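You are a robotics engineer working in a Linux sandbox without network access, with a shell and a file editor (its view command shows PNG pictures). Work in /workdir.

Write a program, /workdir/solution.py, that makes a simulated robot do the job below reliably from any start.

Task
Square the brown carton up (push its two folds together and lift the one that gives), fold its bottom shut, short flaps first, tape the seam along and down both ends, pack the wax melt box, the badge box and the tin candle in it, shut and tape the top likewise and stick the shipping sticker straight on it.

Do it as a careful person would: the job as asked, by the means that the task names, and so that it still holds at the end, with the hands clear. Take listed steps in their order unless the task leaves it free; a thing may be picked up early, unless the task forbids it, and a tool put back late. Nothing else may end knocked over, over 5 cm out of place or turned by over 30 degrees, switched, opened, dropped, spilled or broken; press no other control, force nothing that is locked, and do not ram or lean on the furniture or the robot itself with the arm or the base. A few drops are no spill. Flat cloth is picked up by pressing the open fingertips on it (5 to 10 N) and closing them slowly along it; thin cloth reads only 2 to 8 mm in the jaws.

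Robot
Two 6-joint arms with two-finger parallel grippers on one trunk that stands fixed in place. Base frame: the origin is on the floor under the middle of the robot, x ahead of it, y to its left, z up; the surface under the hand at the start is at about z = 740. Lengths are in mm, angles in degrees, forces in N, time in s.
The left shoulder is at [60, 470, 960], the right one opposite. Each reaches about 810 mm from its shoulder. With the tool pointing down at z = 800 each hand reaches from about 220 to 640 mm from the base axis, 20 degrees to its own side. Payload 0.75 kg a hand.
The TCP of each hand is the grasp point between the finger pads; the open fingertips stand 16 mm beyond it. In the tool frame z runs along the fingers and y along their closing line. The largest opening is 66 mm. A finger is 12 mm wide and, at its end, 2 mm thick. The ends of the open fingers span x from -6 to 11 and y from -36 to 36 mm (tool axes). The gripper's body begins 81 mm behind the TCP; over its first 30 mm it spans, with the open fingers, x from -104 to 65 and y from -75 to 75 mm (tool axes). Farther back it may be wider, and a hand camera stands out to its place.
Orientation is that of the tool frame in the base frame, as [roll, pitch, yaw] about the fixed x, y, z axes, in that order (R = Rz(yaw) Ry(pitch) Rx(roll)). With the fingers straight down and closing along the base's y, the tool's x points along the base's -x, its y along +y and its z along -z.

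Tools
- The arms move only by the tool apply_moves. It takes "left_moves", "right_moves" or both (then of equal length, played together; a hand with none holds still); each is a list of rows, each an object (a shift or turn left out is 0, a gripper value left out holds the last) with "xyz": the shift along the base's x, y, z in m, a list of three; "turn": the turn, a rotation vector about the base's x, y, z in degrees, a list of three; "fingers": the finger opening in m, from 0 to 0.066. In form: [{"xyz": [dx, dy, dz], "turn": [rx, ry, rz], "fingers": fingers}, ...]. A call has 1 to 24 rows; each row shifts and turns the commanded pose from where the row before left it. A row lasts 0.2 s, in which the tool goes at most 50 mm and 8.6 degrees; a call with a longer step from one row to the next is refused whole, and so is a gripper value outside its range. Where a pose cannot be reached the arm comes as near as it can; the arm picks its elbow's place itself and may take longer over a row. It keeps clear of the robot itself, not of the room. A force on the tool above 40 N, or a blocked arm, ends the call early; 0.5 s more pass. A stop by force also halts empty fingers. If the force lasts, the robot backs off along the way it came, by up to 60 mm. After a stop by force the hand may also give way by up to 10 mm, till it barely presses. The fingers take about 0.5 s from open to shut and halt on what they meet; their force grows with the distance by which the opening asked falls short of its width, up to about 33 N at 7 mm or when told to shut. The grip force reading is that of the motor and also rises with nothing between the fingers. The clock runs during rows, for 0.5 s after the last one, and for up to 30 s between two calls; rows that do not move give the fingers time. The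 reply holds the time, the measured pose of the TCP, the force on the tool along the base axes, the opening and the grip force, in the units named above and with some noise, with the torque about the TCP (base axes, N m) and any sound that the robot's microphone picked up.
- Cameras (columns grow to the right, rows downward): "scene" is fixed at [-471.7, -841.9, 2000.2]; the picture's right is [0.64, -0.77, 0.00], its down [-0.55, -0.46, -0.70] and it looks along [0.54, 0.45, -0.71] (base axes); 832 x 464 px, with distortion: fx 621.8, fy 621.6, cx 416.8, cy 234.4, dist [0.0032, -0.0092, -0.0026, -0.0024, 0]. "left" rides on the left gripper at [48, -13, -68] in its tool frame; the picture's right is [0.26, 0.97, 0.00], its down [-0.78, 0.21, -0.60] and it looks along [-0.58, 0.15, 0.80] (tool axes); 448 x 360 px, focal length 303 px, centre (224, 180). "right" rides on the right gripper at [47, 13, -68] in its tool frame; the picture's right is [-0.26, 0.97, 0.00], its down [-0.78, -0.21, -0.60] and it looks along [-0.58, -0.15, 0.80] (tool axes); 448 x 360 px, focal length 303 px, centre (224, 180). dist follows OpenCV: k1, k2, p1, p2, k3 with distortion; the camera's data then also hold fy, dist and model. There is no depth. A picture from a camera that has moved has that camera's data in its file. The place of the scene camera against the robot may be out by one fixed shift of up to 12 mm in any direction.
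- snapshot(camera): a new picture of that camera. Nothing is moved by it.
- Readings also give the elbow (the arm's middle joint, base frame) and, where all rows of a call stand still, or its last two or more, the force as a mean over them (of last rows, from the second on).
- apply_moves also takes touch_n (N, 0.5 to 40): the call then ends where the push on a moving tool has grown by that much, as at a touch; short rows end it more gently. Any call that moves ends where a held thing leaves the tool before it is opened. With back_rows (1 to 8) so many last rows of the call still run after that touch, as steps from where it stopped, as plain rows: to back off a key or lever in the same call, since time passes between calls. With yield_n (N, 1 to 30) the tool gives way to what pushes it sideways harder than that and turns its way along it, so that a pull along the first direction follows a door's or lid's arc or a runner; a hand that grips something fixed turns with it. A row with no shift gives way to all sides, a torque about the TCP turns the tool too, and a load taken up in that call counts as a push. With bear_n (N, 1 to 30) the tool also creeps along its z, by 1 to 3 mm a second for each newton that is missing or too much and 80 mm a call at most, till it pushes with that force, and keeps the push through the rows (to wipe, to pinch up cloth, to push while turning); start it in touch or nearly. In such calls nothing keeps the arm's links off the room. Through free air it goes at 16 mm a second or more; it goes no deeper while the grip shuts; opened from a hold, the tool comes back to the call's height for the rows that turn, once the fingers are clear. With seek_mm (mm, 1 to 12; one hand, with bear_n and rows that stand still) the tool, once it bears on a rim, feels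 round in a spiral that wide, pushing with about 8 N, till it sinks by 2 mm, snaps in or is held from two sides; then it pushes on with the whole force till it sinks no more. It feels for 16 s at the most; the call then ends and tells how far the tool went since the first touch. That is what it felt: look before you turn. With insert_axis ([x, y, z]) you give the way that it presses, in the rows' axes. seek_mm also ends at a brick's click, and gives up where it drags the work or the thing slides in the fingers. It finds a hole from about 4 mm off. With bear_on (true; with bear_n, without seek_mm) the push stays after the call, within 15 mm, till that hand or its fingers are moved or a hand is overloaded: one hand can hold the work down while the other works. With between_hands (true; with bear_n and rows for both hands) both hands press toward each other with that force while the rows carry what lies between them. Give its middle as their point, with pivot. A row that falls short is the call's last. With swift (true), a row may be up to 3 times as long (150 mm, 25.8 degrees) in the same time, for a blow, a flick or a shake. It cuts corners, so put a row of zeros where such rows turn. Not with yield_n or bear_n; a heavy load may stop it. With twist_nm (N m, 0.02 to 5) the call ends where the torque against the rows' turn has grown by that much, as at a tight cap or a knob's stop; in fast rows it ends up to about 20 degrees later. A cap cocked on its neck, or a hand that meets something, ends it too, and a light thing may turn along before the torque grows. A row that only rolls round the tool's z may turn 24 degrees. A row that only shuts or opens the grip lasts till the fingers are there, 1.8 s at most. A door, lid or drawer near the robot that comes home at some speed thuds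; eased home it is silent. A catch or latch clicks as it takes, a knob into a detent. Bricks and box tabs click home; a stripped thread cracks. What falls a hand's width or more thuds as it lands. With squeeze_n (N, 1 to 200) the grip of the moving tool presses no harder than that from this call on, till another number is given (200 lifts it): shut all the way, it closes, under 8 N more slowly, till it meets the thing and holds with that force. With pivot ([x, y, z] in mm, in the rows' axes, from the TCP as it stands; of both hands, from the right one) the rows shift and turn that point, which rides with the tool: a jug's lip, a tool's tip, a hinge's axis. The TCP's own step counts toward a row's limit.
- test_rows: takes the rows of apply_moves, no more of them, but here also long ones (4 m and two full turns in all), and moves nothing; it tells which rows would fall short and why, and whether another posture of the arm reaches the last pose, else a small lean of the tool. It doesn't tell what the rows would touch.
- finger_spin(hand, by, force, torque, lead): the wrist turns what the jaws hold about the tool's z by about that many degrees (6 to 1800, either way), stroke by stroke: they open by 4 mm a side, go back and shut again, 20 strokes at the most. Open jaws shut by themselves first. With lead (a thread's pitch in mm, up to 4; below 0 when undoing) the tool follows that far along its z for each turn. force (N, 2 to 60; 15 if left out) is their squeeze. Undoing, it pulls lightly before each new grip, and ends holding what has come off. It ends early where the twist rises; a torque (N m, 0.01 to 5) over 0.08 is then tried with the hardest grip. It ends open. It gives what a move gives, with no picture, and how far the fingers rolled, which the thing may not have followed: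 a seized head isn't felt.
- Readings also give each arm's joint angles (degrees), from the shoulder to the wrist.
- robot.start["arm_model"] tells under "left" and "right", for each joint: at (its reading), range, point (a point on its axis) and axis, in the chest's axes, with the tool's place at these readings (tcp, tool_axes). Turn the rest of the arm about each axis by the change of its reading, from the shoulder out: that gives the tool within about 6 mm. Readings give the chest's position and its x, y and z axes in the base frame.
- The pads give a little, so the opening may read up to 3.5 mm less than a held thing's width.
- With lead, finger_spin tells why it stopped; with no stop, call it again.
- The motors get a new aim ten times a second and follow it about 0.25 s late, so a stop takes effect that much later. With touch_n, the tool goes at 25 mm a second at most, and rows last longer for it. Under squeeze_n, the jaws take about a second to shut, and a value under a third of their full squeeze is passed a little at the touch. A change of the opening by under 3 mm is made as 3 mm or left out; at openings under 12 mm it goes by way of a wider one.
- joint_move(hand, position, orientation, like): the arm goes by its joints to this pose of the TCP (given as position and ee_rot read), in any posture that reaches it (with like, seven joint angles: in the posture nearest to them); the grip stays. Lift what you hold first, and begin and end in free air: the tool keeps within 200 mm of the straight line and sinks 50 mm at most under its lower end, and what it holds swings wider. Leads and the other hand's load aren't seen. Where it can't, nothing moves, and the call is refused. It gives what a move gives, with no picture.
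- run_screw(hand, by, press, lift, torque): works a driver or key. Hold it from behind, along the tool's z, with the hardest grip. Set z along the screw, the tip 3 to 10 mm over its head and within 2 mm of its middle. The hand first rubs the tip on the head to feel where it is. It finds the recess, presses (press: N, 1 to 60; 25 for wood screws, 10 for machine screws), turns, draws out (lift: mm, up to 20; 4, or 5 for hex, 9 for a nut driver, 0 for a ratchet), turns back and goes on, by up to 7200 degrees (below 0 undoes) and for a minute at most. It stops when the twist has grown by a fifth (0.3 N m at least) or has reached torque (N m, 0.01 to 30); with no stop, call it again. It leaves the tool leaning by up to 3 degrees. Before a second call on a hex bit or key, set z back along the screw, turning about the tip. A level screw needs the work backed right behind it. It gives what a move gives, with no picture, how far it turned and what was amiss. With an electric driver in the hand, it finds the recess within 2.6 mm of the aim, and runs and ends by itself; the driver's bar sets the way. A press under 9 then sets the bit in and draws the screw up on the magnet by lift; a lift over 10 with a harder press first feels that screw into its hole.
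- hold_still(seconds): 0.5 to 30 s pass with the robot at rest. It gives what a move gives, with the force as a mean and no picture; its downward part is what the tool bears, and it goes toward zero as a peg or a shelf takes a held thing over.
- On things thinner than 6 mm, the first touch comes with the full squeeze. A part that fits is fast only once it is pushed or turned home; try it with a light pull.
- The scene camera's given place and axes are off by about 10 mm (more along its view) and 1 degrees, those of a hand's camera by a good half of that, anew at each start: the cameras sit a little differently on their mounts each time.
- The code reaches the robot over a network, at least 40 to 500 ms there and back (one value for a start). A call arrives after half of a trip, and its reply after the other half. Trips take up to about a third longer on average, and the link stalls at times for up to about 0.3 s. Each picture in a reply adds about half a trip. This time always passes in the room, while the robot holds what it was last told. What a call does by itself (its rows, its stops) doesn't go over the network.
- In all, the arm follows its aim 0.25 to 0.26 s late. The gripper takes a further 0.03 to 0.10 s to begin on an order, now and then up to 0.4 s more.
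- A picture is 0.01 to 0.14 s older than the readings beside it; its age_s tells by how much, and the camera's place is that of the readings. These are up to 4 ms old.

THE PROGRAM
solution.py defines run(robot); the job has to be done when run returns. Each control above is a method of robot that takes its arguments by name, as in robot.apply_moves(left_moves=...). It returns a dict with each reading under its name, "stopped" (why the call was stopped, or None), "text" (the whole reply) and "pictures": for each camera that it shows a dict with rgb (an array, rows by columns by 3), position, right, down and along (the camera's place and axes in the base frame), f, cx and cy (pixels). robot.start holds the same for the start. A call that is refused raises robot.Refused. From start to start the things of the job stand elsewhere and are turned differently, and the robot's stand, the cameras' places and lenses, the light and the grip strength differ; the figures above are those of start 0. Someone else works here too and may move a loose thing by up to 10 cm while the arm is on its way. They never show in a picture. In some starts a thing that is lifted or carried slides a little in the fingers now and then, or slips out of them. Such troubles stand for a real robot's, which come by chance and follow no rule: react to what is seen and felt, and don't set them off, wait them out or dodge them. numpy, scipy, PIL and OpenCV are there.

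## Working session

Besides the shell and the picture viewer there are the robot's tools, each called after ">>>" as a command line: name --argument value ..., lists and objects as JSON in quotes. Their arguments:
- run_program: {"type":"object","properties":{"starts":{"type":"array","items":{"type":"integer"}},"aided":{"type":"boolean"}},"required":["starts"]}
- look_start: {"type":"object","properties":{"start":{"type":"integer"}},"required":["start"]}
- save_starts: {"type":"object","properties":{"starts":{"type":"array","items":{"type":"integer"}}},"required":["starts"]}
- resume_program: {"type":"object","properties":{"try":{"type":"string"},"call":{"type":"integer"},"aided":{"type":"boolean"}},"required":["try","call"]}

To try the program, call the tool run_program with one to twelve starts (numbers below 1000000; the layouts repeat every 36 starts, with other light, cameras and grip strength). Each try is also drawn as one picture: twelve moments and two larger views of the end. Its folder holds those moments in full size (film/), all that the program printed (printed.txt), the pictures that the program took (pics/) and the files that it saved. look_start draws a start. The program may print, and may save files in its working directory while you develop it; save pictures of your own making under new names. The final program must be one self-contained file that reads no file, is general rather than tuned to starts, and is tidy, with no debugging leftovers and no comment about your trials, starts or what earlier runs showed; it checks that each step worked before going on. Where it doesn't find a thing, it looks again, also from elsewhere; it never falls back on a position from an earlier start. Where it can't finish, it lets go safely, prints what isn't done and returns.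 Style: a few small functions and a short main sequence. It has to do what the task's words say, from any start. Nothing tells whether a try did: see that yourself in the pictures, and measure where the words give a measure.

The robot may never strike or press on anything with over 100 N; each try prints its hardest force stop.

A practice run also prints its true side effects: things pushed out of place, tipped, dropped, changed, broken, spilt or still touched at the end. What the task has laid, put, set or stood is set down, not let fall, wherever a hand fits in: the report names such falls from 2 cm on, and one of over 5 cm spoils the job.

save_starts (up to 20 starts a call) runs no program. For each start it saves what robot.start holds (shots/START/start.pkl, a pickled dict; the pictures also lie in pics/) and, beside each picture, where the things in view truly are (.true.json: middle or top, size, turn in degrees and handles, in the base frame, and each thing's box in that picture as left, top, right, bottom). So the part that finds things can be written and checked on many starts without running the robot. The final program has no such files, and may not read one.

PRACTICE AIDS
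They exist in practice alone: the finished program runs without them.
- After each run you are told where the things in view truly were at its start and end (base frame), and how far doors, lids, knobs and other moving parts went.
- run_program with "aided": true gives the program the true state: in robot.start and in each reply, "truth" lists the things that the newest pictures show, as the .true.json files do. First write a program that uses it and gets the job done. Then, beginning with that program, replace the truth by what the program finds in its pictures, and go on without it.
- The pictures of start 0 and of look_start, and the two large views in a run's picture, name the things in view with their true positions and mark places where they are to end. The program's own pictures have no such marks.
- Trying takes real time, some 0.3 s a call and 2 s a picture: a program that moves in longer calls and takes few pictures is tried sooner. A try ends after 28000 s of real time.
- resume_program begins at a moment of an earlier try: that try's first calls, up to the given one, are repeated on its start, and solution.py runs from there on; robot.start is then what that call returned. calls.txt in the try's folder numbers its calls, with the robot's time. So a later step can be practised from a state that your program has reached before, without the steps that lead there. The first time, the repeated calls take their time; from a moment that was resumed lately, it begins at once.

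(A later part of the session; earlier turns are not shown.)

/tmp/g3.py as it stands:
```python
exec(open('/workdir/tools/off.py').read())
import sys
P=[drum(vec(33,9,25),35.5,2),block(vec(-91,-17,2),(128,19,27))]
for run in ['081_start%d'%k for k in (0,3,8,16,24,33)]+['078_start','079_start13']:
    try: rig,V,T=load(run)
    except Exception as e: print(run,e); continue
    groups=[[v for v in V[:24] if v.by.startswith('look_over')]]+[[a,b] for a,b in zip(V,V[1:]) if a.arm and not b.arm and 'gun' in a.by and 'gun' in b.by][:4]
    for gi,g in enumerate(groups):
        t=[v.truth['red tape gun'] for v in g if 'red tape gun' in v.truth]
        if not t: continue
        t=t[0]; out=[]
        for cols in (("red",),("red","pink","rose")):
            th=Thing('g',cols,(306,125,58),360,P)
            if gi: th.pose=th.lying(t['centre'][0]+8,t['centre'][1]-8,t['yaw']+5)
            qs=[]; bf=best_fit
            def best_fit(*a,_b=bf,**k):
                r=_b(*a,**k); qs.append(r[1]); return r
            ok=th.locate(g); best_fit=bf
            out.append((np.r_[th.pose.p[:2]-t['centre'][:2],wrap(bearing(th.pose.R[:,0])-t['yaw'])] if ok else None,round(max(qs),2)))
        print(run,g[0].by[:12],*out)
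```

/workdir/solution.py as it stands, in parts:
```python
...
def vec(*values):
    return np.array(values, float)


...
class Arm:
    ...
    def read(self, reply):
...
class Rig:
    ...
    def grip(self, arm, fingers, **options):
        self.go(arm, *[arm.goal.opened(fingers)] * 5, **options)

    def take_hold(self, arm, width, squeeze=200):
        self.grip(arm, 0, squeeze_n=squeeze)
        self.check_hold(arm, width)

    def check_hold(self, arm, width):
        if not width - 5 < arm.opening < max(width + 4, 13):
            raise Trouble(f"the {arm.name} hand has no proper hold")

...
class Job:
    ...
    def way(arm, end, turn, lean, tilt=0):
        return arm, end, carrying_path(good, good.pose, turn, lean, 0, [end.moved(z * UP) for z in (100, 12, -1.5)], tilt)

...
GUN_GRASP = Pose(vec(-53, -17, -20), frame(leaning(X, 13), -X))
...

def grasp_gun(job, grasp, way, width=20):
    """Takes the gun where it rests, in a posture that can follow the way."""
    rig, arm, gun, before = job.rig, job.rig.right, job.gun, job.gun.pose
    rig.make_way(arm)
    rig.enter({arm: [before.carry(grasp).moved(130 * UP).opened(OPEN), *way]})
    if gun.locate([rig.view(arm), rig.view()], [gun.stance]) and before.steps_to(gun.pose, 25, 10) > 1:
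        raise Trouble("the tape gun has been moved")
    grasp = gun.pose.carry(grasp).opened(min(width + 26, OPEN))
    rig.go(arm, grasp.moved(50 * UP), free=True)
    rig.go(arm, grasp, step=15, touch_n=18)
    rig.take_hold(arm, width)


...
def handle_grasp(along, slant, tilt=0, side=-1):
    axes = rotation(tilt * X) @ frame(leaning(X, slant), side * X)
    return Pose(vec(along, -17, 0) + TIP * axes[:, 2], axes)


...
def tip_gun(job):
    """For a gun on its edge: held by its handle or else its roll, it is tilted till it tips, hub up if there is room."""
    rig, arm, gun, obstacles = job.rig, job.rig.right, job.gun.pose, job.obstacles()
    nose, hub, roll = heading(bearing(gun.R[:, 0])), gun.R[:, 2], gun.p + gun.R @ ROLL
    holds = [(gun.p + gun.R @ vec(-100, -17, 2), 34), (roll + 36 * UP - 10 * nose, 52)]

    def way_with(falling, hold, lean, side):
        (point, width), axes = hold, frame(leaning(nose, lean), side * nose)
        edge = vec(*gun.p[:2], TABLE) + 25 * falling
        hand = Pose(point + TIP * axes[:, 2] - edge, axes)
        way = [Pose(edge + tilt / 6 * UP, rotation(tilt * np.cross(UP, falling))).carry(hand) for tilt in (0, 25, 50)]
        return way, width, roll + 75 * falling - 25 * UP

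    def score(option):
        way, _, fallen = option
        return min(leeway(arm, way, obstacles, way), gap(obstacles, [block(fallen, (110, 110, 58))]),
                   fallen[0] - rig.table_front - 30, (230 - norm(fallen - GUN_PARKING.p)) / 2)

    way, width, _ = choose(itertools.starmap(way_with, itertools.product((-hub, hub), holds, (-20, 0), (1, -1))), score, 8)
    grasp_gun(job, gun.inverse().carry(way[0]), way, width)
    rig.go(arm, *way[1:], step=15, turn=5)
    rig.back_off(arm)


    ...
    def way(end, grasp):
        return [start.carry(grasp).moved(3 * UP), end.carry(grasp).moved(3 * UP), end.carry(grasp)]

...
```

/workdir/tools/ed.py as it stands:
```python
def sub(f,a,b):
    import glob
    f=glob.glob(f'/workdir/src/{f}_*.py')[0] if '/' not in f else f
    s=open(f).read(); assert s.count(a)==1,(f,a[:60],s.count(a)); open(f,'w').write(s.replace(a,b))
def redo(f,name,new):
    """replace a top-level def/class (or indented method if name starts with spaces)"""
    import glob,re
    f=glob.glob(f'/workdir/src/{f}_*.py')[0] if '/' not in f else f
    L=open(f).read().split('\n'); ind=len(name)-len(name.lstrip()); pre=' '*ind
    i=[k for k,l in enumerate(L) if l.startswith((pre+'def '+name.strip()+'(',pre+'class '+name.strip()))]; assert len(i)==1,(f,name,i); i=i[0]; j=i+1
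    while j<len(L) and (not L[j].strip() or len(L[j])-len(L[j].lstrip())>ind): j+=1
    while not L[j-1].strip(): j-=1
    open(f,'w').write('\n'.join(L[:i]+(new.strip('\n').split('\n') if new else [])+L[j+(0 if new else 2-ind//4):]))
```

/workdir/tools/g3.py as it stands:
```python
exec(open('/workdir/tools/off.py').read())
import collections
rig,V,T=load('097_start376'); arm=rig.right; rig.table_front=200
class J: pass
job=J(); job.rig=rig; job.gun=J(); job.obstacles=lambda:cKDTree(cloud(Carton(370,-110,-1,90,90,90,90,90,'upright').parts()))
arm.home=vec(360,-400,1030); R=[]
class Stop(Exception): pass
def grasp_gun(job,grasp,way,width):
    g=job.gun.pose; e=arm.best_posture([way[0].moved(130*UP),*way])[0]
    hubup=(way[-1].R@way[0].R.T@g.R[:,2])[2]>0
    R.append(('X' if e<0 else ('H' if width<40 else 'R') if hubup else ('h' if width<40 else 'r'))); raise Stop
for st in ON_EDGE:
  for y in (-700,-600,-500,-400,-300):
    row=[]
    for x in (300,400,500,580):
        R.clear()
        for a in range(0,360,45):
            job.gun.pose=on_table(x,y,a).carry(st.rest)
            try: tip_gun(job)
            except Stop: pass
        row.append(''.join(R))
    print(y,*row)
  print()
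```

```bash
cd /workdir && sed -n '/\[188\] tip_gun/,$p' runs/102_start33/log.txt | grep -vE 'strive l|jump|take_in' | cut -c1-170 | head -44; echo; sed -n '/\[184\] tip_gun/,$p' runs/102_start30/log.txt | grep -vE 'strive l|jump' | cut -c1-170 | head -24
```

```text
[188] tip_gun r 532.1 -503.4 865.4 e -0.7 4.9 -4.6 F -6 -1 0 P 0 0 0  op 33.8 q 12 52 56 -38 105 39
[189] strive r 532.4 -500.5 862.0 e 0.3 3.0 -3.4 F 2 0 0 P 0 0 0  op 62.1 q 12 52 56 -38 105 39
[190] strive r 532.4 -499.6 860.6 e 0.3 3.8 -4.8 F 3 2 -1 P 0 0 0  op 62.1 q 12 52 56 -38 104 39
[191] strive r 553.5 -461.1 903.0 e -0.4 2.3 -1.5 F -6 -2 -1 P 0 0 0  op 61.9 q 15 60 33 -40 119 31
[192] strive r 554.8 -461.6 941.9 e 0.9 1.8 -2.6 F -5 -2 0 P 0 0 0  op 61.9 q 15 61 24 -44 125 25
[193] strive r 359.1 -399.0 1031.2 e -0.9 1.0 1.2 F 3 2 1 P 0 0 0  op 65.8 q 30 15 87 -29 119 51
[194] strive r 357.9 -399.1 1031.6 e -2.1 0.9 1.6 F 2 1 0 P 0 0 0  op 65.8 q 30 15 87 -28 119 51
  ## [197] look_at tape gun 469.7 -485.2 -149.0 0.1 8.2 | true ([475.0, -494.0, 769.0], -166.0, 0)
  ## [200] look_at tape gun 476.2 -493.4 -166.0 8.6 | true ([475.0, -494.0, 769.0], -166.0, 0)
[202] enter r 551.1 -450.6 883.2 e -2.1 0.4 -0.7 F -4 0 -1 P 0 0 0  op 65.8 q -5 35 72 18 80 155
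  ## [204] grasp_gun tape gun 474.9 -492.6 -166.4 9.0 | true ([475.0, -494.0, 769.0], -166.0, 0)
[205] grasp_gun r 555.1 -449.8 805.2 e 2.9 0.9 1.2 F 1 0 1 P 0 0 0  op 45.8 q -5 42 75 19 70 151
[206] grasp_gun r 553.1 -452.2 754.2 e 0.9 -1.5 0.3 F 1 -1 1 P 0 0 0  op 45.8 q -6 47 77 20 64 148
[207] take_hold r 553.1 -452.4 753.8 e 0.8 -1.6 -0.1 F 0 0 6 P 0 0 0  op 29.0 q -6 47 77 20 64 148
  ## TROUBLE the right hand has no proper hold
[210] strive r 552.6 -452.4 752.9 e -0.5 0.0 -0.9 F 0 0 0 P 0 0 0  op 57.0 q -6 47 77 20 64 148
[211] strive r 552.6 -452.4 752.8 e -0.5 0.0 -1.0 F -1 0 0 P 0 0 0  op 57.0 q -6 47 77 20 64 148
[212] strive r 557.7 -475.0 808.6 e -0.1 -2.7 -1.6 F 0 0 -3 P 0 0 0  op 57.0 q -8 42 73 18 73 149
[213] strive r 558.6 -475.1 848.5 e 0.8 -2.7 -1.7 F 0 -1 -3 P 0 0 0  op 57.0 q -8 39 71 17 78 151
[214] strive r 360.2 -400.4 1030.3 e 0.2 -0.4 0.3 F 3 0 1 P 0 0 0  op 66.0 q 0 -9 105 18 88 163
[215] strive r 359.1 -400.5 1029.9 e -0.9 -0.5 -0.1 F 2 0 0 P 0 0 0  op 66.0 q 0 -9 105 18 88 163
  ## [218] look_at tape gun 475.7 -493.7 -166.2 8.5 | true ([475.0, -494.0, 769.0], -166.0, 0)
[220] enter r 551.0 -451.9 882.5 e -1.8 -0.4 -1.5 F -4 0 0 P 0 0 0  op 66.0 q -6 35 72 17 81 154
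  ## [222] grasp_gun tape gun 474.7 -493.0 -166.6 9.0 | true ([475.0, -494.0, 769.0], -166.0, 0)
[223] grasp_gun r 553.7 -451.8 805.2 e 1.5 -0.5 1.3 F 0 0 2 P 0 0 0  op 46.0 q -6 41 77 19 69 151
[224] grasp_gun r 551.3 -452.3 752.5 e -0.9 -0.9 -1.4 F -2 -1 1 P 0 0 0  op 46.0 q -6 47 77 19 64 149
[225] take_hold r 551.8 -452.5 752.6 e -0.4 -1.1 -1.3 F -2 0 6 P 0 0 0  op 29.0 q -6 47 77 20 64 149
  ## TROUBLE the right hand has no proper hold
[228] strive r 552.2 -452.4 751.1 e 0.4 0.0 -1.6 F -2 1 2 P 0 0 0  op 56.8 q -6 47 77 20 64 149
[229] strive r 552.2 -452.4 751.1 e 0.4 0.0 -1.6 F -3 1 2 P 0 0 0  op 56.8 q -6 47 77 20 64 149
[230] strive r 555.3 -473.4 807.5 e -1.3 -0.9 -1.5 F 1 0 -2 P 0 0 0  op 56.8 q -8 42 74 18 72 150
[231] strive r 556.3 -473.9 847.0 e -0.3 -1.4 -2.0 F 0 0 -2 P 0 0 0  op 56.8 q -8 39 72 18 77 152
[232] strive r 360.8 -400.7 1032.1 e 0.8 -0.7 2.1 F 2 -1 0 P 0 0 0  op 65.8 q 0 -8 105 18 88 164
[233] strive r 360.4 -400.7 1032.1 e 0.4 -0.7 2.1 F 2 -1 0 P 0 0 0  op 65.8 q 0 -8 105 18 88 164
  ## [236] look_at tape gun 476.1 -493.8 -166.7 8.7 | true ([475.0, -494.0, 769.0], -166.0, 0)
[238] enter r 549.7 -452.3 882.2 e -3.9 0.1 -1.7 F -4 1 -1 P 0 0 0  op 65.8 q -6 34 73 17 80 155
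  ## [240] grasp_gun tape gun 475.0 -492.7 -166.9 8.9 | true ([475.0, -494.0, 769.0], -166.0, 0)
[241] grasp_gun r 553.8 -451.9 804.8 e 1.1 -0.4 0.8 F 1 0 2 P 0 0 0  op 45.8 q -6 41 76 19 70 151
[242] grasp_gun r 553.2 -452.1 752.2 e 0.6 -0.6 -1.7 F -1 1 0 P 0 0 0  op 45.8 q -6 47 77 20 64 149
[243] take_hold r 556.1 -456.4 753.6 e 3.5 -4.9 -0.4 F 0 -1 8 P 0 0 0  op 22.1 q -6 47 76 20 64 149
[245] slide_gun r 343.8 -682.2 756.9 e 6.5 -2.4 2.9 F 2 0 8 P 0 0 0  op 21.9 q -26 20 132 -48 23 10
[246] release_gun r 340.8 -680.7 753.0 e 3.5 -0.9 -1.0 F 0 0 0 P 0 0 0  op 46.0 q -26 20 132 -47 23 9
[247] release_gun r 337.2 -680.5 863.9 e -0.1 -0.7 -0.1 F -1 0 -2 P 0 0 0  op 46.0 q -26 2 128 -27 42 -15
[248] leave r 361.2 -397.4 1030.1 e 1.2 2.6 0.1 F -2 -1 -2 P 0 0 0  op 66.0 q 27 -6 102 -20 91 21

[184] tip_gun r 532.8 -499.3 863.2 e -0.1 2.9 -6.8 F -5 -1 1 P 0 0 0  op 33.8 q 10 54 52 -33 106 41
[185] strive r 533.3 -498.0 858.1 e 0.5 1.3 -5.1 F -2 0 1 P 0 0 0  op 61.9 q 10 54 52 -32 106 41
[186] strive r 533.4 -497.8 857.7 e 0.6 1.5 -5.4 F 0 -1 1 P 0 0 0  op 61.9 q 10 54 52 -32 106 41
[187] strive r 553.4 -459.0 897.6 e -1.4 0.5 -4.8 F -5 -1 0 P 0 0 0  op 61.9 q 13 64 26 -36 121 32
  ## TROUBLE a place is out of reach
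[187] strive r 553.4 -459.0 897.6 e -1.4 0.5 -4.8 F -5 -1 0 P 0 0 0  op 61.9 q 13 64 26 -36 121 32
[188] strive r 362.1 -399.5 1026.0 e 2.1 0.5 -4.0 F 3 2 -1 P 0 0 0  op 65.9 q 27 17 85 -23 119 53
[189] strive r 361.7 -399.5 1026.0 e 1.7 0.5 -4.0 F 3 2 0 P 0 0 0  op 65.9 q 27 17 85 -23 119 53
  ## [192] look_at tape gun 473.1 -485.9 -164.5 0.1 8.6 | true ([482.0, -488.0, 769.0], -166.0, 0)
  ## [195] look_at tape gun 474.7 -486.1 -166.7 8.6 | true ([482.0, -488.0, 769.0], -166.0, 0)
[197] enter r 550.8 -444.8 884.1 e -1.5 -0.1 0.2 F -4 1 -2 P 0 0 0  op 65.9 q -7 36 69 24 82 158
  ## [199] grasp_gun tape gun 477.4 -486.8 -166.9 9.0 | true ([482.0, -488.0, 769.0], -166.0, 0)
[200] grasp_gun r 554.6 -445.2 801.6 e -0.4 0.4 -2.4 F -2 0 1 P 0 0 0  op 45.7 q -7 43 73 25 71 155
[201] grasp_gun r 554.2 -444.6 753.4 e -0.8 1.0 -0.5 F -2 0 1 P 0 0 0  op 45.7 q -7 48 73 25 67 153
[202] take_hold r 555.9 -445.5 753.4 e 0.9 0.1 -0.6 F -1 -1 7 P 0 0 0  op 28.8 q -7 48 73 25 66 153
  ## TROUBLE the right hand has no proper hold
[205] strive r 557.3 -446.2 755.7 e 0.8 0.2 1.5 F -1 1 1 P 0 0 0  op 56.2 q -7 48 72 25 67 153
[206] strive r 557.3 -446.2 755.7 e 0.8 0.2 1.5 F -1 0 2 P 0 0 0  op 56.2 q -7 48 72 25 67 153
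[207] strive r 561.6 -467.2 810.8 e 0.3 -0.6 0.3 F 2 0 -2 P 0 0 0  op 56.2 q -9 44 69 24 75 154
[208] strive r 562.1 -467.9 851.2 e 0.9 -1.3 0.7 F 0 0 -1 P 0 0 0  op 56.2 q -9 41 66 24 80 156
[209] strive r 361.9 -400.7 1034.5 e 1.9 -0.7 4.5 F 3 -1 0 P 0 0 0  op 65.9 q -3 -7 102 24 90 166
[210] strive r 361.5 -400.6 1034.4 e 1.5 -0.6 4.4 F 2 1 1 P 0 0 0  op 65.9 q -3 -7 102 24 90 166
  ## [213] look_at tape gun 475.4 -484.5 -167.6 8.4 | true ([483.0, -485.0, 769.0], -167.0, 0)
[215] enter r 552.4 -444.6 883.7 e -1.2 -0.3 -0.3 F -4 1 -1 P 0 0 0  op 65.9 q -7 36 69 24 81 159
```

```bash
cd /workdir && time tools/mockall > /tmp/mock_out.txt 2>&1; wc -l /tmp/mock_out.txt; grep -E 'FAIL|ease -|Error|Trace' /tmp/mock_out.txt | head; tail -5 /tmp/mock_out.txt | cut -c1-200
```

```text
45 /tmp/mock_out.txt
 shift place [ 315 -190 8] 0 
 drag place [303 -60 -62] 0 
 twist 0 (npfloat64(260), ([93, 43, 4]))
25 4s 
 twist 0 (npfloat64(120), ([-84, 96, -66]))
real	1m23.630s
user	2m43.263s
sys	0m0.304s
```

```bash
cd /workdir && python3 - <<'E'
exec(open('/workdir/tools/ed.py').read())
sub('p2','''    def take_hold(self, arm, width, squeeze=200):
        self.grip(arm, 0, squeeze_n=squeeze)
        self.check_hold(arm, width)

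    def check_hold(self, arm, width):
        if not width - 5 < arm.opening < max(width + 4, 13):
''','''    def take_hold(self, arm, width, squeeze=200, least=None):
        self.grip(arm, 0, squeeze_n=squeeze)
        self.check_hold(arm, width, least)

    def check_hold(self, arm, width, least=None):
        if not (least or width - 5) < arm.opening < max(width + 4, 13):
''')
sub('p8','''def grasp_gun(job, grasp, way, width=20):
    """Takes the gun where it rests, in a posture that can follow the way."""
    rig, arm, gun, before = job.rig, job.rig.right, job.gun, job.gun.pose
''','''def grasp_gun(job, grasp, way, width=None):
    """Takes the gun where it rests, by its handle unless a width is given, in a posture that can follow the way."""
    rig, arm, gun, before = job.rig, job.rig.right, job.gun, job.gun.pose
    width = width or abs(grasp.R[1:, 1]) @ (20, 32)
''')
sub('p8','''    rig.take_hold(arm, width)
''','''    rig.take_hold(arm, width, least=15)
''')
sub('p8','''holds = [(gun.p + gun.R @ vec(-100, -17, 2), 34), (roll''','''holds = [(gun.p + gun.R @ vec(-100, -17, 2), None), (roll''')
E
sed -i 's/def grasp_gun(job,grasp,way,width):/def grasp_gun(job,grasp,way,width):\n    width=width or 34/' tools/g3.py
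cat src/p*.py > solution.py && python3 - <<'E'
exec(open('/workdir/solution.py').read())
print([round(float(abs(g.R[1:,1])@(20,32)),1) for g in (GUN_GRASP,handle_grasp(-85,20,20),handle_grasp(-85,-45,160,1),handle_grasp(-85,0,180))])
import ast,re,collections
src=open('/workdir/solution.py').read(); t=ast.parse(src)
names=[n.name for n in ast.walk(t) if isinstance(n,(ast.FunctionDef,ast.ClassDef))]
names+=[x.id for n in t.body if isinstance(n,ast.Assign) for tg in n.targets for x in ast.walk(tg) if isinstance(x,ast.Name)]
print('unused:',[n for n in set(names) if len(re.findall(r'\b'+n+r'\b',src))<2])
print('max line',max(map(len,src.split('\n'))),'lines',src.count('\n'))
print(re.findall(r'.*(?:open\(|truth|print\(|pickle|imwrite).*',src))
E
python3 -m pyflakes solution.py 2>&1 | head; tools/mockall > /tmp/mock_out.txt 2>&1; grep -E 'FAIL|ease -|Error|Trace' /tmp/mock_out.txt | head; diff <(cat src_098/p*.py) solution.py | grep -c '^[<>]'; rm -rf src_103; cp -r src src_103; cp solution.py solution_103.py
```

```text
[20.0, 29.7, 29.7, 20.0]
unused: ['run']
max line 133 lines 2013
['            print(f"Stopped, as {trouble}. Not done: {\', \'.join(names[k:])}.")', '    print("The carton is packed, taped and labelled.")']
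python3.13: No module named pyflakes
154
```

```bash
cd /workdir && diff <(cat src_098/p*.py) solution.py | grep -v '^<' | cut -c1-150 | head -150; df -h /workdir | tail -1; du -sh runs
```

```text
375c375
---
>     def take_hold(self, arm, width, squeeze=200, least=None):
377c377
---
>         self.check_hold(arm, width, least)
379,380c379,380
---
>     def check_hold(self, arm, width, least=None):
>         if not (least or width - 5) < arm.opening < max(width + 4, 13):
742a743,749
> class Stance(NamedTuple):
>     """A way for a thing to rest on the table, with the parts of it that then show the colours."""
>     rest: Pose
>     parts: list
>     colours: tuple
> 
> 
744c751
---
>     """A rigid thing on the table. The first of its stances is the proper one; it may fall into the others."""
746c753
---
>     def __init__(self, name, colours, size, period=180, shown=None, solids=None, sure=.35, also=(), fallen=()):
750c757
---
>         self.stances = [Stance(Pose(size[2] / 2 * UP, np.eye(3)), shown or self.solids, self.colours), *fallen]
753,754c760,762
---
>     @property
>     def stance(self):
>         return max(self.stances, key=lambda stance: stance.rest.R[2] @ self.pose.R[2])
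756c764,767
---
>     def lying(self, x, y, angle):
>         return on_table(x, y, angle, self.size[2] / 2)
> 
>     def locate(self, views, stances=None):
758c769
---
>         stances = stances or self.stances
760,763c771,774
---
>         def fit_from(guesses, stance):
>             numbers, quality = best_fit(lambda n: placed(on_table(*n).carry(stance.rest), stance.parts), guesses,
>                                         (30, 30, 30), views, stance.colours)
>             return on_table(*numbers).carry(stance.rest), quality
767,770c778,781
---
>                 yield fit_from([(*self.pose.p[:2], bearing(self.pose.R[:, 0]))], self.stance)
>             for stance in stances:
>                 mark = placed(stance.rest, stance.parts)[0]
>                 centre = spot(views, self.own_colours, mark[:, 2].max() - 5, self.size[1])
772c783
---
>                 yield fit_from([(*(centre - rotation(a * UP) @ mark.mean(0))[:2], a) for a in angles], stance)
774c785
---
>         pose, quality = choose(fits(), lambda result: result[1], .75 if len(stances) > 1 else max(.6, self.sure + .1))
941,942c952,954
---
>                       Thing("tin candle", ("teal",), (54, 54, 36), 45, [drum(15 * UP, 27, 6)]))
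>         self.gun = Thing("tape gun", ("red",), (306, 125, 58), 360, [GUN_HUB, GUN_HANDLE], sure=.48, also=("pink",),
>                          fallen=[WRONG_FACE, *ON_EDGE])
944,945c956
---
>         self.feeder = Thing("sticker", WHITE, (118, 120, 75), 180, [sticker], [sticker, block(ZERO, (118, 120, 75))], .55)
971c982
---
>     def find(self, thing):
974c985
---
>         tries = (thing.locate(look_over_table(self.rig, x)) for x in (340, 270, 400))
1152c1163
---
>     return (shown * inside).sum() / (outline(view, placed(packed_pose(good, carton), good.stance.parts))[1].sum() + 1)
1454,1458c1465,1466
---
> ROLL, ROLLER = vec(33, 9, 0), vec(141.5, -50.5, 0)
> GUN_OUTLINE = np.vstack([drum(ROLLER - UP, 12.5, 56), drum(ROLL - UP, 53.5, 56),
1459a1468,1473
> WRONG_FACE = Stance(Pose(29 * UP, rotation(180 * X)),
>                     [block(vec(-99, -17, 7), (106, 19, 27)), GUN_HUB[GUN_HUB[:, 1] > 26] - vec(4, 1, 46)], ("red", "pink"))
> ON_EDGE = [Stance(Pose(height * UP, rotation(pitch * Y) @ rotation(edge * X)),
>                   [block(vec(-99, -17, 2), (110, 19, 27)), drum(ROLL, 53.5, 50), drum(ROLLER, 12.5, 52)],
>                   ("red", "pink", "yellow", *CARD))
>            for height, pitch, edge in ((49.5, -21.6, -90), (50, -6, 90), (87, 48.4, -90))]
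1476,1477c1490,1491
---
> def grasp_gun(job, grasp, way, width=None):
>     """Takes the gun where it rests, by its handle unless a width is given, in a posture that can follow the way."""
1478a1493
>     width = width or abs(grasp.R[1:, 1]) @ (20, 32)
1481c1496
---
>     if gun.locate([rig.view(arm), rig.view()], [gun.stance]) and before.steps_to(gun.pose, 25, 10) > 1:
1483c1498
---
>     grasp = gun.pose.carry(grasp).opened(min(width + 26, OPEN))
1486c1501
---
>     rig.take_hold(arm, width, least=15)
1502,1505c1517,1519
---
> def find_gun(job):
>     """A gun that has fallen is looked at from three sides, to make sure how it rests."""
>     rig, gun = job.rig, job.gun
1507,1522c1521,1550
---
>     if gun.stance is not gun.stances[0]:
>         place, inward = gun.pose.p, bearing(rig.right.shoulder - gun.pose.p)
>         around = [place + 190 * heading(inward + turn) for turn in (-70, 0, 70)]
>         eyes = [vec(max(x, 270), max(y, -600), 1120) for x, y, _ in around]
>         if not gun.locate([view for eye in eyes for view in look(rig, rig.right, eye, place)] + [rig.view()]):
>             raise Trouble("the tape gun has fallen and cannot be made out")
> 
> 
> def tip_gun(job):
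>     """For a gun on its edge: held by its handle or else its roll, it is tilted till it tips, hub up if there is room."""
>     rig, arm, gun, obstacles = job.rig, job.rig.right, job.gun.pose, job.obstacles()
>     nose, hub, roll = heading(bearing(gun.R[:, 0])), gun.R[:, 2], gun.p + gun.R @ ROLL
>     holds = [(gun.p + gun.R @ vec(-100, -17, 2), None), (roll + 36 * UP - 10 * nose, 52)]
> 
>     def way_with(falling, hold, lean, side):
>         (point, width), axes = hold, frame(leaning(nose, lean), side * nose)
>         edge = vec(*gun.p[:2], TABLE) + 25 * falling
>         hand = Pose(point + TIP * axes[:, 2] - edge, axes)
>         way = [Pose(edge + tilt / 6 * UP, rotation(tilt * np.cross(UP, falling))).carry(hand) for tilt in (0, 25, 50)]
>         return way, width, roll + 75 * falling - 25 * UP
> 
>     def score(option):
>         way, _, fallen = option
>         return min(leeway(arm, way, obstacles, way), gap(obstacles, [block(fallen, (110, 110, 58))]),
>                    fallen[0] - rig.table_front - 30, (230 - norm(fallen - GUN_PARKING.p)) / 2)
> 
>     way, width, _ = choose(itertools.starmap(way_with, itertools.product((-hub, hub), holds, (-20, 0), (1, -1))), score, 8)
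>     grasp_gun(job, gun.inverse().carry(way[0]), way, width)
>     rig.go(arm, *way[1:], step=15, turn=5)
>     rig.back_off(arm)
1537,1542c1565,1568
---
>     find_gun(job)
>     arm, start, wrong_face = job.rig.right, job.gun.pose, job.gun.stance is WRONG_FACE
>     if abs(start.R[2, 2]) < .5:
>         return tip_gun(job)
/dev/vda        252G   12G   70G  15% /
9.9G	runs
```

```bash
cd /workdir && diff src_098/p4_things.py src/p4_things.py | grep '^<'; diff src_098/p5_job.py src/p5_job.py; diff src_098/p6_goods.py src/p6_goods.py; grep -nE '\.(faces|shown|parts\b[^(]|lying|locate|stance\b)' src/p6_goods.py src/p7_carton.py src/p8b_label.py src/p8_tape.py src/p9_main.py | cut -c1-190
```

```text
<     """A rigid thing on the table, with the parts that show its colours on either face and those that take up room."""
<     def __init__(self, name, colours, size, period=180, faces=None, solids=None, sure=.35, also=()):
<         self.faces = faces or {0: self.solids}
<     def lying(self, x, y, angle, roll=0):
<         return on_table(x, y, angle, self.size[2] / 2).carry(Pose(ZERO, rotation(roll * X)))
<     def locate(self, views, same_face=False):
<         face = self.pose and 180 * (self.pose.R[2, 2] < 0)
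<         def fit_from(guesses, roll):
<             numbers, quality = best_fit(lambda n: placed(self.lying(*n, roll), self.faces[roll]), guesses, (30, 30, 30),
<                                         views, self.colours)
<             return self.lying(*numbers, roll), quality
<                 yield fit_from([(*self.pose.p[:2], bearing(self.pose.R[:, 0]))], face)
<             for roll in [face] if same_face else self.faces:
<                 mark = self.faces[roll][0] @ rotation(roll * X).T
<                 centre = spot(views, self.own_colours, self.size[2] / 2 + mark[:, 2].max() - 5, self.size[1])
<                 yield fit_from([(*(centre - rotation(a * UP) @ mark.mean(0))[:2], a) for a in angles], roll)
<         pose, quality = choose(fits(), lambda result: result[1], max(.6, self.sure + .1))
64,65c64,66
<                       Thing("tin candle", ("teal",), (54, 54, 36), 45, {0: [drum(15 * UP, 27, 6)]}))
<         self.gun = Thing("tape gun", ("red",), (306, 125, 58), 360, GUN_FACES, sure=.52, also=("pink",))
---
>                       Thing("tin candle", ("teal",), (54, 54, 36), 45, [drum(15 * UP, 27, 6)]))
>         self.gun = Thing("tape gun", ("red",), (306, 125, 58), 360, [GUN_HUB, GUN_HANDLE], sure=.48, also=("pink",),
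>                          fallen=[WRONG_FACE, *ON_EDGE])
67,68c68
<         self.feeder = Thing("sticker", WHITE, (118, 120, 75), 180, {0: [sticker]},
<                             [sticker, block(ZERO, (118, 120, 75))], sure=.55)
---
>         self.feeder = Thing("sticker", WHITE, (118, 120, 75), 180, [sticker], [sticker, block(ZERO, (118, 120, 75))], .55)
94c94
<     def find(self, thing, sweeps=3):
---
>     def find(self, thing):
97c97
<         tries = (thing.locate(look_over_table(self.rig, x)) for x in (340, 270, 400)[:sweeps])
---
>         tries = (thing.locate(look_over_table(self.rig, x)) for x in (340, 270, 400))
112c112
<     return (shown * inside).sum() / (outline(view, placed(packed_pose(good, carton), good.faces[0]))[1].sum() + 1)
---
>     return (shown * inside).sum() / (outline(view, placed(packed_pose(good, carton), good.stance.parts))[1].sum() + 1)
src/p6_goods.py:47:    good.locate([rig.view(arm), rig.view()])
src/p6_goods.py:78:        ends = [good.lying(x, y, side) for x, y in sorted(places, key=lambda xy: norm(good.pose.p[:2] - xy))
src/p6_goods.py:87:            end = good.lying(x, y, bearing(good.pose.R[:, 0]) + turn)
src/p6_goods.py:101:    if good.pose.p[1] > (160 if job.carton.stance == "lying" else 0) and readiness(job, good, good.pose, obstacles) >= 7:
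src/p6_goods.py:112:    return (shown * inside).sum() / (outline(view, placed(packed_pose(good, carton), good.stance.parts))[1].sum() + 1)
src/p7_carton.py:140:    if carton.stance == "inverted":
src/p7_carton.py:252:    bend(job, {job.rig.left: -carton.u, job.rig.right: carton.u}, 0, DEEPEST[carton.stance],
src/p8b_label.py:44:        job.carton = job.carton if job.carton.stance == "upright" else Carton(*carton[:4], stance="upright")
src/p8_tape.py:40:    if gun.locate([rig.view(arm), rig.view()], [gun.stance]) and before.steps_to(gun.pose, 25, 10) > 1:
src/p8_tape.py:65:    if gun.stance is not gun.stances[0]:
src/p8_tape.py:69:        if not gun.locate([view for eye in eyes for view in look(rig, rig.right, eye, place)] + [rig.view()]):
src/p8_tape.py:110:    arm, start, wrong_face = job.rig.right, job.gun.pose, job.gun.stance is WRONG_FACE
```

>>> run_program --starts '[1012,1013,1014,1015,1016,1017,1018,1019,1020,1021,1022,1023]'

```text
start 1012: the program ran to its end; ended at 1371 s after 795 calls; force stops 0; side effects: none; picture: runs/103_start1012/film.png
truly, at the start (base frame, mm): brown carton middle [274.0, -113.0, 742.0], turned -76.0 degrees; wax melt box middle [264.0, 142.0, 756.0], turned -134.0 degrees; brown carton inside top [230.0, -124.0, 818.0], turned -76.0 degrees; badge box middle [471.0, -49.0, 754.0], turned 121.0 degrees; tin candle middle [383.0, 108.0, 758.0], turned 173.0 degrees; shipping sticker middle [471.0, 233.0, 815.0], turned -74.0 degrees; brown carton back top flap middle [397.0, -236.0, 751.0], turned to 0.0 degrees (shut 90.0, open 0.0); brown carton back wall middle [311.0, -258.0, 751.0], turned to 178.0 degrees (shut 90.0, open 0.0); brown carton front top flap middle [360.0, -91.0, 742.0], turned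 to 0.0 degrees (shut 90.0, open 0.0); brown carton left top flap middle [348.0, -62.0, 748.0], turned to 0.0 degrees (shut 90.0, open 0.0); brown carton left wall middle [266.0, -84.0, 748.0], turned to 2.0 degrees (shut 90.0, open 0.0); brown carton back bottom flap middle [225.0, -280.0, 751.0], turned to 0.0 degrees (shut 90.0, open 0.0); brown carton front bottom flap middle [188.0, -135.0, 742.0], turned to 0.0 degrees (shut 90.0, open 0.0); brown carton left bottom flap middle [184.0, -105.0, 748.0], turned to 0.0 degrees (shut 90.0, open 0.0); label feeder middle [495.0, 240.0, 777.0], turned -74.0 degrees
truly, at the end (base frame, mm): shipping sticker middle [382.0, -71.0, 845.0], turned -93.0 degrees; red tape gun middle [488.0, -541.0, 769.0], turned 10.0 degrees; label feeder middle [496.0, 240.0, 777.0], turned -74.0 degrees; brown carton back top flap middle [365.0, -61.0, 843.0], turned to 90.3 degrees (shut 90.0, open 0.0); brown carton back wall middle [367.0, -23.0, 792.0], turned to 91.7 degrees (shut 90.0, open 0.0); brown carton front top flap middle [366.0, -138.0, 843.0], turned to 90.2 degrees (shut 90.0, open 0.0); brown carton right top flap middle [297.0, -96.0, 839.0], turned to 90.0 degrees (shut 90.0, open 0.0); brown carton left top flap middle [434.0, -103.0, 839.0], turned to 90.0 degrees (shut 90.0, open 0.0); brown carton right wall middle [259.0, -95.0, 792.0], turned to 88.3 degrees (shut 90.0, open 0.0); brown carton left wall middle [472.0, -104.0, 792.0], turned to 88.3 degrees (shut 90.0, open 0.0)
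truly, parts that move: brown carton back top flap turns from 90 (shut) to 0 (open) degrees: 0 at the start, -68 to 90.3 on the way, 90.3 at the end; brown carton back wall turns from 90 (shut) to 0 (open) degrees: 178 at the start, 46 to 178 on the way, 91.7 at the end; brown carton front top flap turns from 90 (shut) to 0 (open) degrees: 0 at the start, -69.1 to 90.3 on the way, 90.2 at the end; brown carton left top flap turns from 90 (shut) to 0 (open) degrees: 0 at the start, 0 to 141.1 on the way, 90 at the end; brown carton left wall turns from 90 (shut) to 0 (open) degrees: 2 at the start, 2 to 134 on the way, 88.3 at the end; brown carton back bottom flap turns from 90 (shut) to 0 (open) degrees: 0 at the start, -7.6 to 90.4 on the way, 90 at the end; brown carton front bottom flap turns from 90 (shut) to 0 (open) degrees: 0 at the start, -0.1 to 90.3 on the way, 90 at the end; brown carton left bottom flap turns from 90 (shut) to 0 (open) degrees: 0 at the start, 0 to 144.9 on the way, 89.7 at the end
The carton is packed, taped and labelled.

start 1013: the program ran to its end; ended at 1260 s after 724 calls; force stops 0; side effects: none; picture: runs/103_start1013/film.png
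truly, at the start (base frame, mm): brown carton middle [419.0, -155.0, 742.0], turned -90.0 degrees; wax melt box middle [436.0, 33.0, 756.0], turned 10.0 degrees; brown carton inside top [374.0, -155.0, 818.0], turned -90.0 degrees; badge box middle [295.0, 203.0, 754.0], turned 1.0 degrees; tin candle middle [408.0, 215.0, 758.0], turned -115.0 degrees; shipping sticker middle [504.0, 140.0, 815.0], turned -90.0 degrees; brown carton left bottom flap middle [334.0, -125.0, 748.0], turned to 0.0 degrees (shut 90.0, open 0.0); label feeder middle [530.0, 140.0, 777.0], turned -90.0 degrees; brown carton front bottom flap middle [330.0, -155.0, 742.0], turned to 0.0 degrees (shut 90.0, open 0.0); brown carton left wall middle [419.0, -125.0, 748.0], turned to 2.0 degrees (shut 90.0, open 0.0); brown carton back bottom flap middle [330.0, -305.0, 751.0], turned to 0.0 degrees (shut 90.0, open 0.0); brown carton right bottom flap middle [334.0, -335.0, 744.0], turned to -0.0 degrees (shut 90.0, open 0.0); brown carton left top flap middle [504.0, -125.0, 748.0], turned to 0.0 degrees (shut 90.0, open 0.0); brown carton back wall middle [419.0, -305.0, 751.0], turned to 178.0 degrees (shut 90.0, open 0.0); brown carton front top flap middle [508.0, -155.0, 742.0], turned to 0.0 degrees (shut 90.0, open 0.0); brown carton right wall middle [419.0, -335.0, 744.0], turned to 2.0 degrees (shut 90.0, open 0.0)
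truly, at the end (base frame, mm): brown carton middle [371.0, -179.0, 792.0], turned -179.0 degrees; shipping sticker middle [380.0, -76.0, 845.0], turned -90.0 degrees; red tape gun middle [433.0, -570.0, 769.0], turned 9.0 degrees; brown carton back top flap middle [366.0, -64.0, 843.0], turned to 90.3 degrees (shut 90.0, open 0.0); label feeder middle [530.0, 140.0, 777.0], turned -90.0 degrees; brown carton back wall middle [365.0, -26.0, 792.0], turned to 91.6 degrees (shut 90.0, open 0.0); brown carton front top flap middle [370.0, -141.0, 843.0], turned to 90.2 degrees (shut 90.0, open 0.0); brown carton right top flap middle [299.0, -102.0, 839.0], turned to 90.0 degrees (shut 90.0, open 0.0); brown carton left top flap middle [437.0, -103.0, 839.0], turned to 90.0 degrees (shut 90.0, open 0.0); brown carton right wall middle [261.0, -104.0, 792.0], turned to 88.4 degrees (shut 90.0, open 0.0); brown carton left wall middle [475.0, -101.0, 792.0], turned to 88.4 degrees (shut 90.0, open 0.0)
truly, parts that move: brown carton left bottom flap turns from 90 (shut) to 0 (open) degrees: 0 at the start, 0 to 144.6 on the way, 89.7 at the end; brown carton front bottom flap turns from 90 (shut) to 0 (open) degrees: 0 at the start, 0 to 90.3 on the way, 90 at the end; brown carton left wall turns from 90 (shut) to 0 (open) degrees: 2 at the start, 2 to 133.9 on the way, 88.4 at the end; brown carton back bottom flap turns from 90 (shut) to 0 (open) degrees: 0 at the start, -9.5 to 90.3 on the way, 90 at the end; brown carton right bottom flap turns from 90 (shut) to 0 (open) degrees: -0 at the start, -0 to 146.4 on the way, 89.7 at the end; brown carton left top flap turns from 90 (shut) to 0 (open) degrees: 0 at the start, 0 to 140.7 on the way, 90 at the end; brown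 carton back wall turns from 90 (shut) to 0 (open) degrees: 178 at the start, 46.1 to 178 on the way, 91.6 at the end; brown carton front top flap turns from 90 (shut) to 0 (open) degrees: 0 at the start, -70.2 to 90.3 on the way, 90.2 at the end
The carton is packed, taped and labelled.

start 1014: the program ran to its end; ended at 1237 s after 733 calls; force stops 0; side effects: none; picture: runs/103_start1014/film.png
truly, at the start (base frame, mm): brown carton middle [408.0, -111.0, 742.0], turned -105.0 degrees; wax melt box middle [328.0, 72.0, 756.0], turned -12.0 degrees; brown carton inside top [365.0, -99.0, 818.0], turned -105.0 degrees; badge box middle [301.0, 276.0, 754.0], turned -18.0 degrees; tin candle middle [336.0, 186.0, 758.0], turned -23.0 degrees; shipping sticker middle [442.0, 207.0, 815.0], turned -104.0 degrees; brown carton left bottom flap middle [334.0, -59.0, 748.0], turned to 0.0 degrees (shut 90.0, open 0.0); brown carton front bottom flap middle [323.0, -87.0, 742.0], turned to 0.0 degrees (shut 90.0, open 0.0); brown carton left wall middle [416.0, -82.0, 748.0], turned to 2.0 degrees (shut 90.0, open 0.0); brown carton back bottom flap middle [283.0, -232.0, 751.0], turned to 0.0 degrees (shut 90.0, open 0.0); brown carton back wall middle [368.0, -256.0, 751.0], turned to 178.0 degrees (shut 90.0, open 0.0); brown carton left top flap middle [498.0, -105.0, 748.0], turned to 0.0 degrees (shut 90.0, open 0.0); brown carton front top flap middle [494.0, -135.0, 742.0], turned to 0.0 degrees (shut 90.0, open 0.0); brown carton right bottom flap middle [278.0, -262.0, 744.0], turned to -0.0 degrees (shut 90.0, open 0.0); brown carton right wall middle [360.0, -285.0, 744.0], turned to 2.0 degrees (shut 90.0, open 0.0); brown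 carton back top flap middle [454.0, -279.0, 751.0], turned to 0.0 degrees (shut 90.0, open 0.0)
truly, at the end (base frame, mm): brown carton middle [374.0, -189.0, 792.0], turned 178.0 degrees; shipping sticker middle [389.0, -84.0, 845.0], turned -91.0 degrees; red tape gun middle [389.0, -553.0, 769.0], turned 11.0 degrees; label feeder middle [468.0, 201.0, 777.0], turned -104.0 degrees; brown carton back top flap middle [373.0, -73.0, 843.0], turned to 90.3 degrees (shut 90.0, open 0.0); brown carton front top flap middle [375.0, -150.0, 843.0], turned to 90.2 degrees (shut 90.0, open 0.0); brown carton back wall middle [374.0, -35.0, 792.0], turned to 91.7 degrees (shut 90.0, open 0.0); brown carton right top flap middle [306.0, -109.0, 839.0], turned to 90.0 degrees (shut 90.0, open 0.0); brown carton left top flap middle [443.0, -115.0, 839.0], turned to 90.0 degrees (shut 90.0, open 0.0); brown carton right wall middle [268.0, -109.0, 792.0], turned to 88.3 degrees (shut 90.0, open 0.0); brown carton front bottom flap middle [375.0, -150.0, 742.0], turned to 90.0 degrees (shut 90.0, open 0.0); brown carton left wall middle [481.0, -115.0, 792.0], turned to 88.3 degrees (shut 90.0, open 0.0)
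truly, parts that move: brown carton left bottom flap turns from 90 (shut) to 0 (open) degrees: 0 at the start, 0 to 144.7 on the way, 89.7 at the end; brown carton front bottom flap turns from 90 (shut) to 0 (open) degrees: 0 at the start, -0.1 to 90.3 on the way, 90 at the end; brown carton left wall turns from 90 (shut) to 0 (open) degrees: 2 at the start, 2 to 133.4 on the way, 88.3 at the end; brown carton back bottom flap turns from 90 (shut) to 0 (open) degrees: 0 at the start, -5.6 to 90.3 on the way, 90 at the end; brown carton back wall turns from 90 (shut) to 0 (open) degrees: 178 at the start, 46.6 to 178 on the way, 91.7 at the end; brown carton left top flap turns from 90 (shut) to 0 (open) degrees: 0 at the start, 0 to 141.1 on the way, 90 at the end; brown carton front top flap turns from 90 (shut) to 0 (open) degrees: 0 at the start, -70.4 to 90.3 on the way, 90.2 at the end; brown carton right bottom flap turns from 90 (shut) to 0 (open) degrees: -0 at the start, -0 to 146.3 on the way, 89.7 at the end
The carton is packed, taped and labelled.

start 1015: the program ran to its end; ended at 1556 s after 797 calls; force stops 0; side effects: none; picture: runs/103_start1015/film.png
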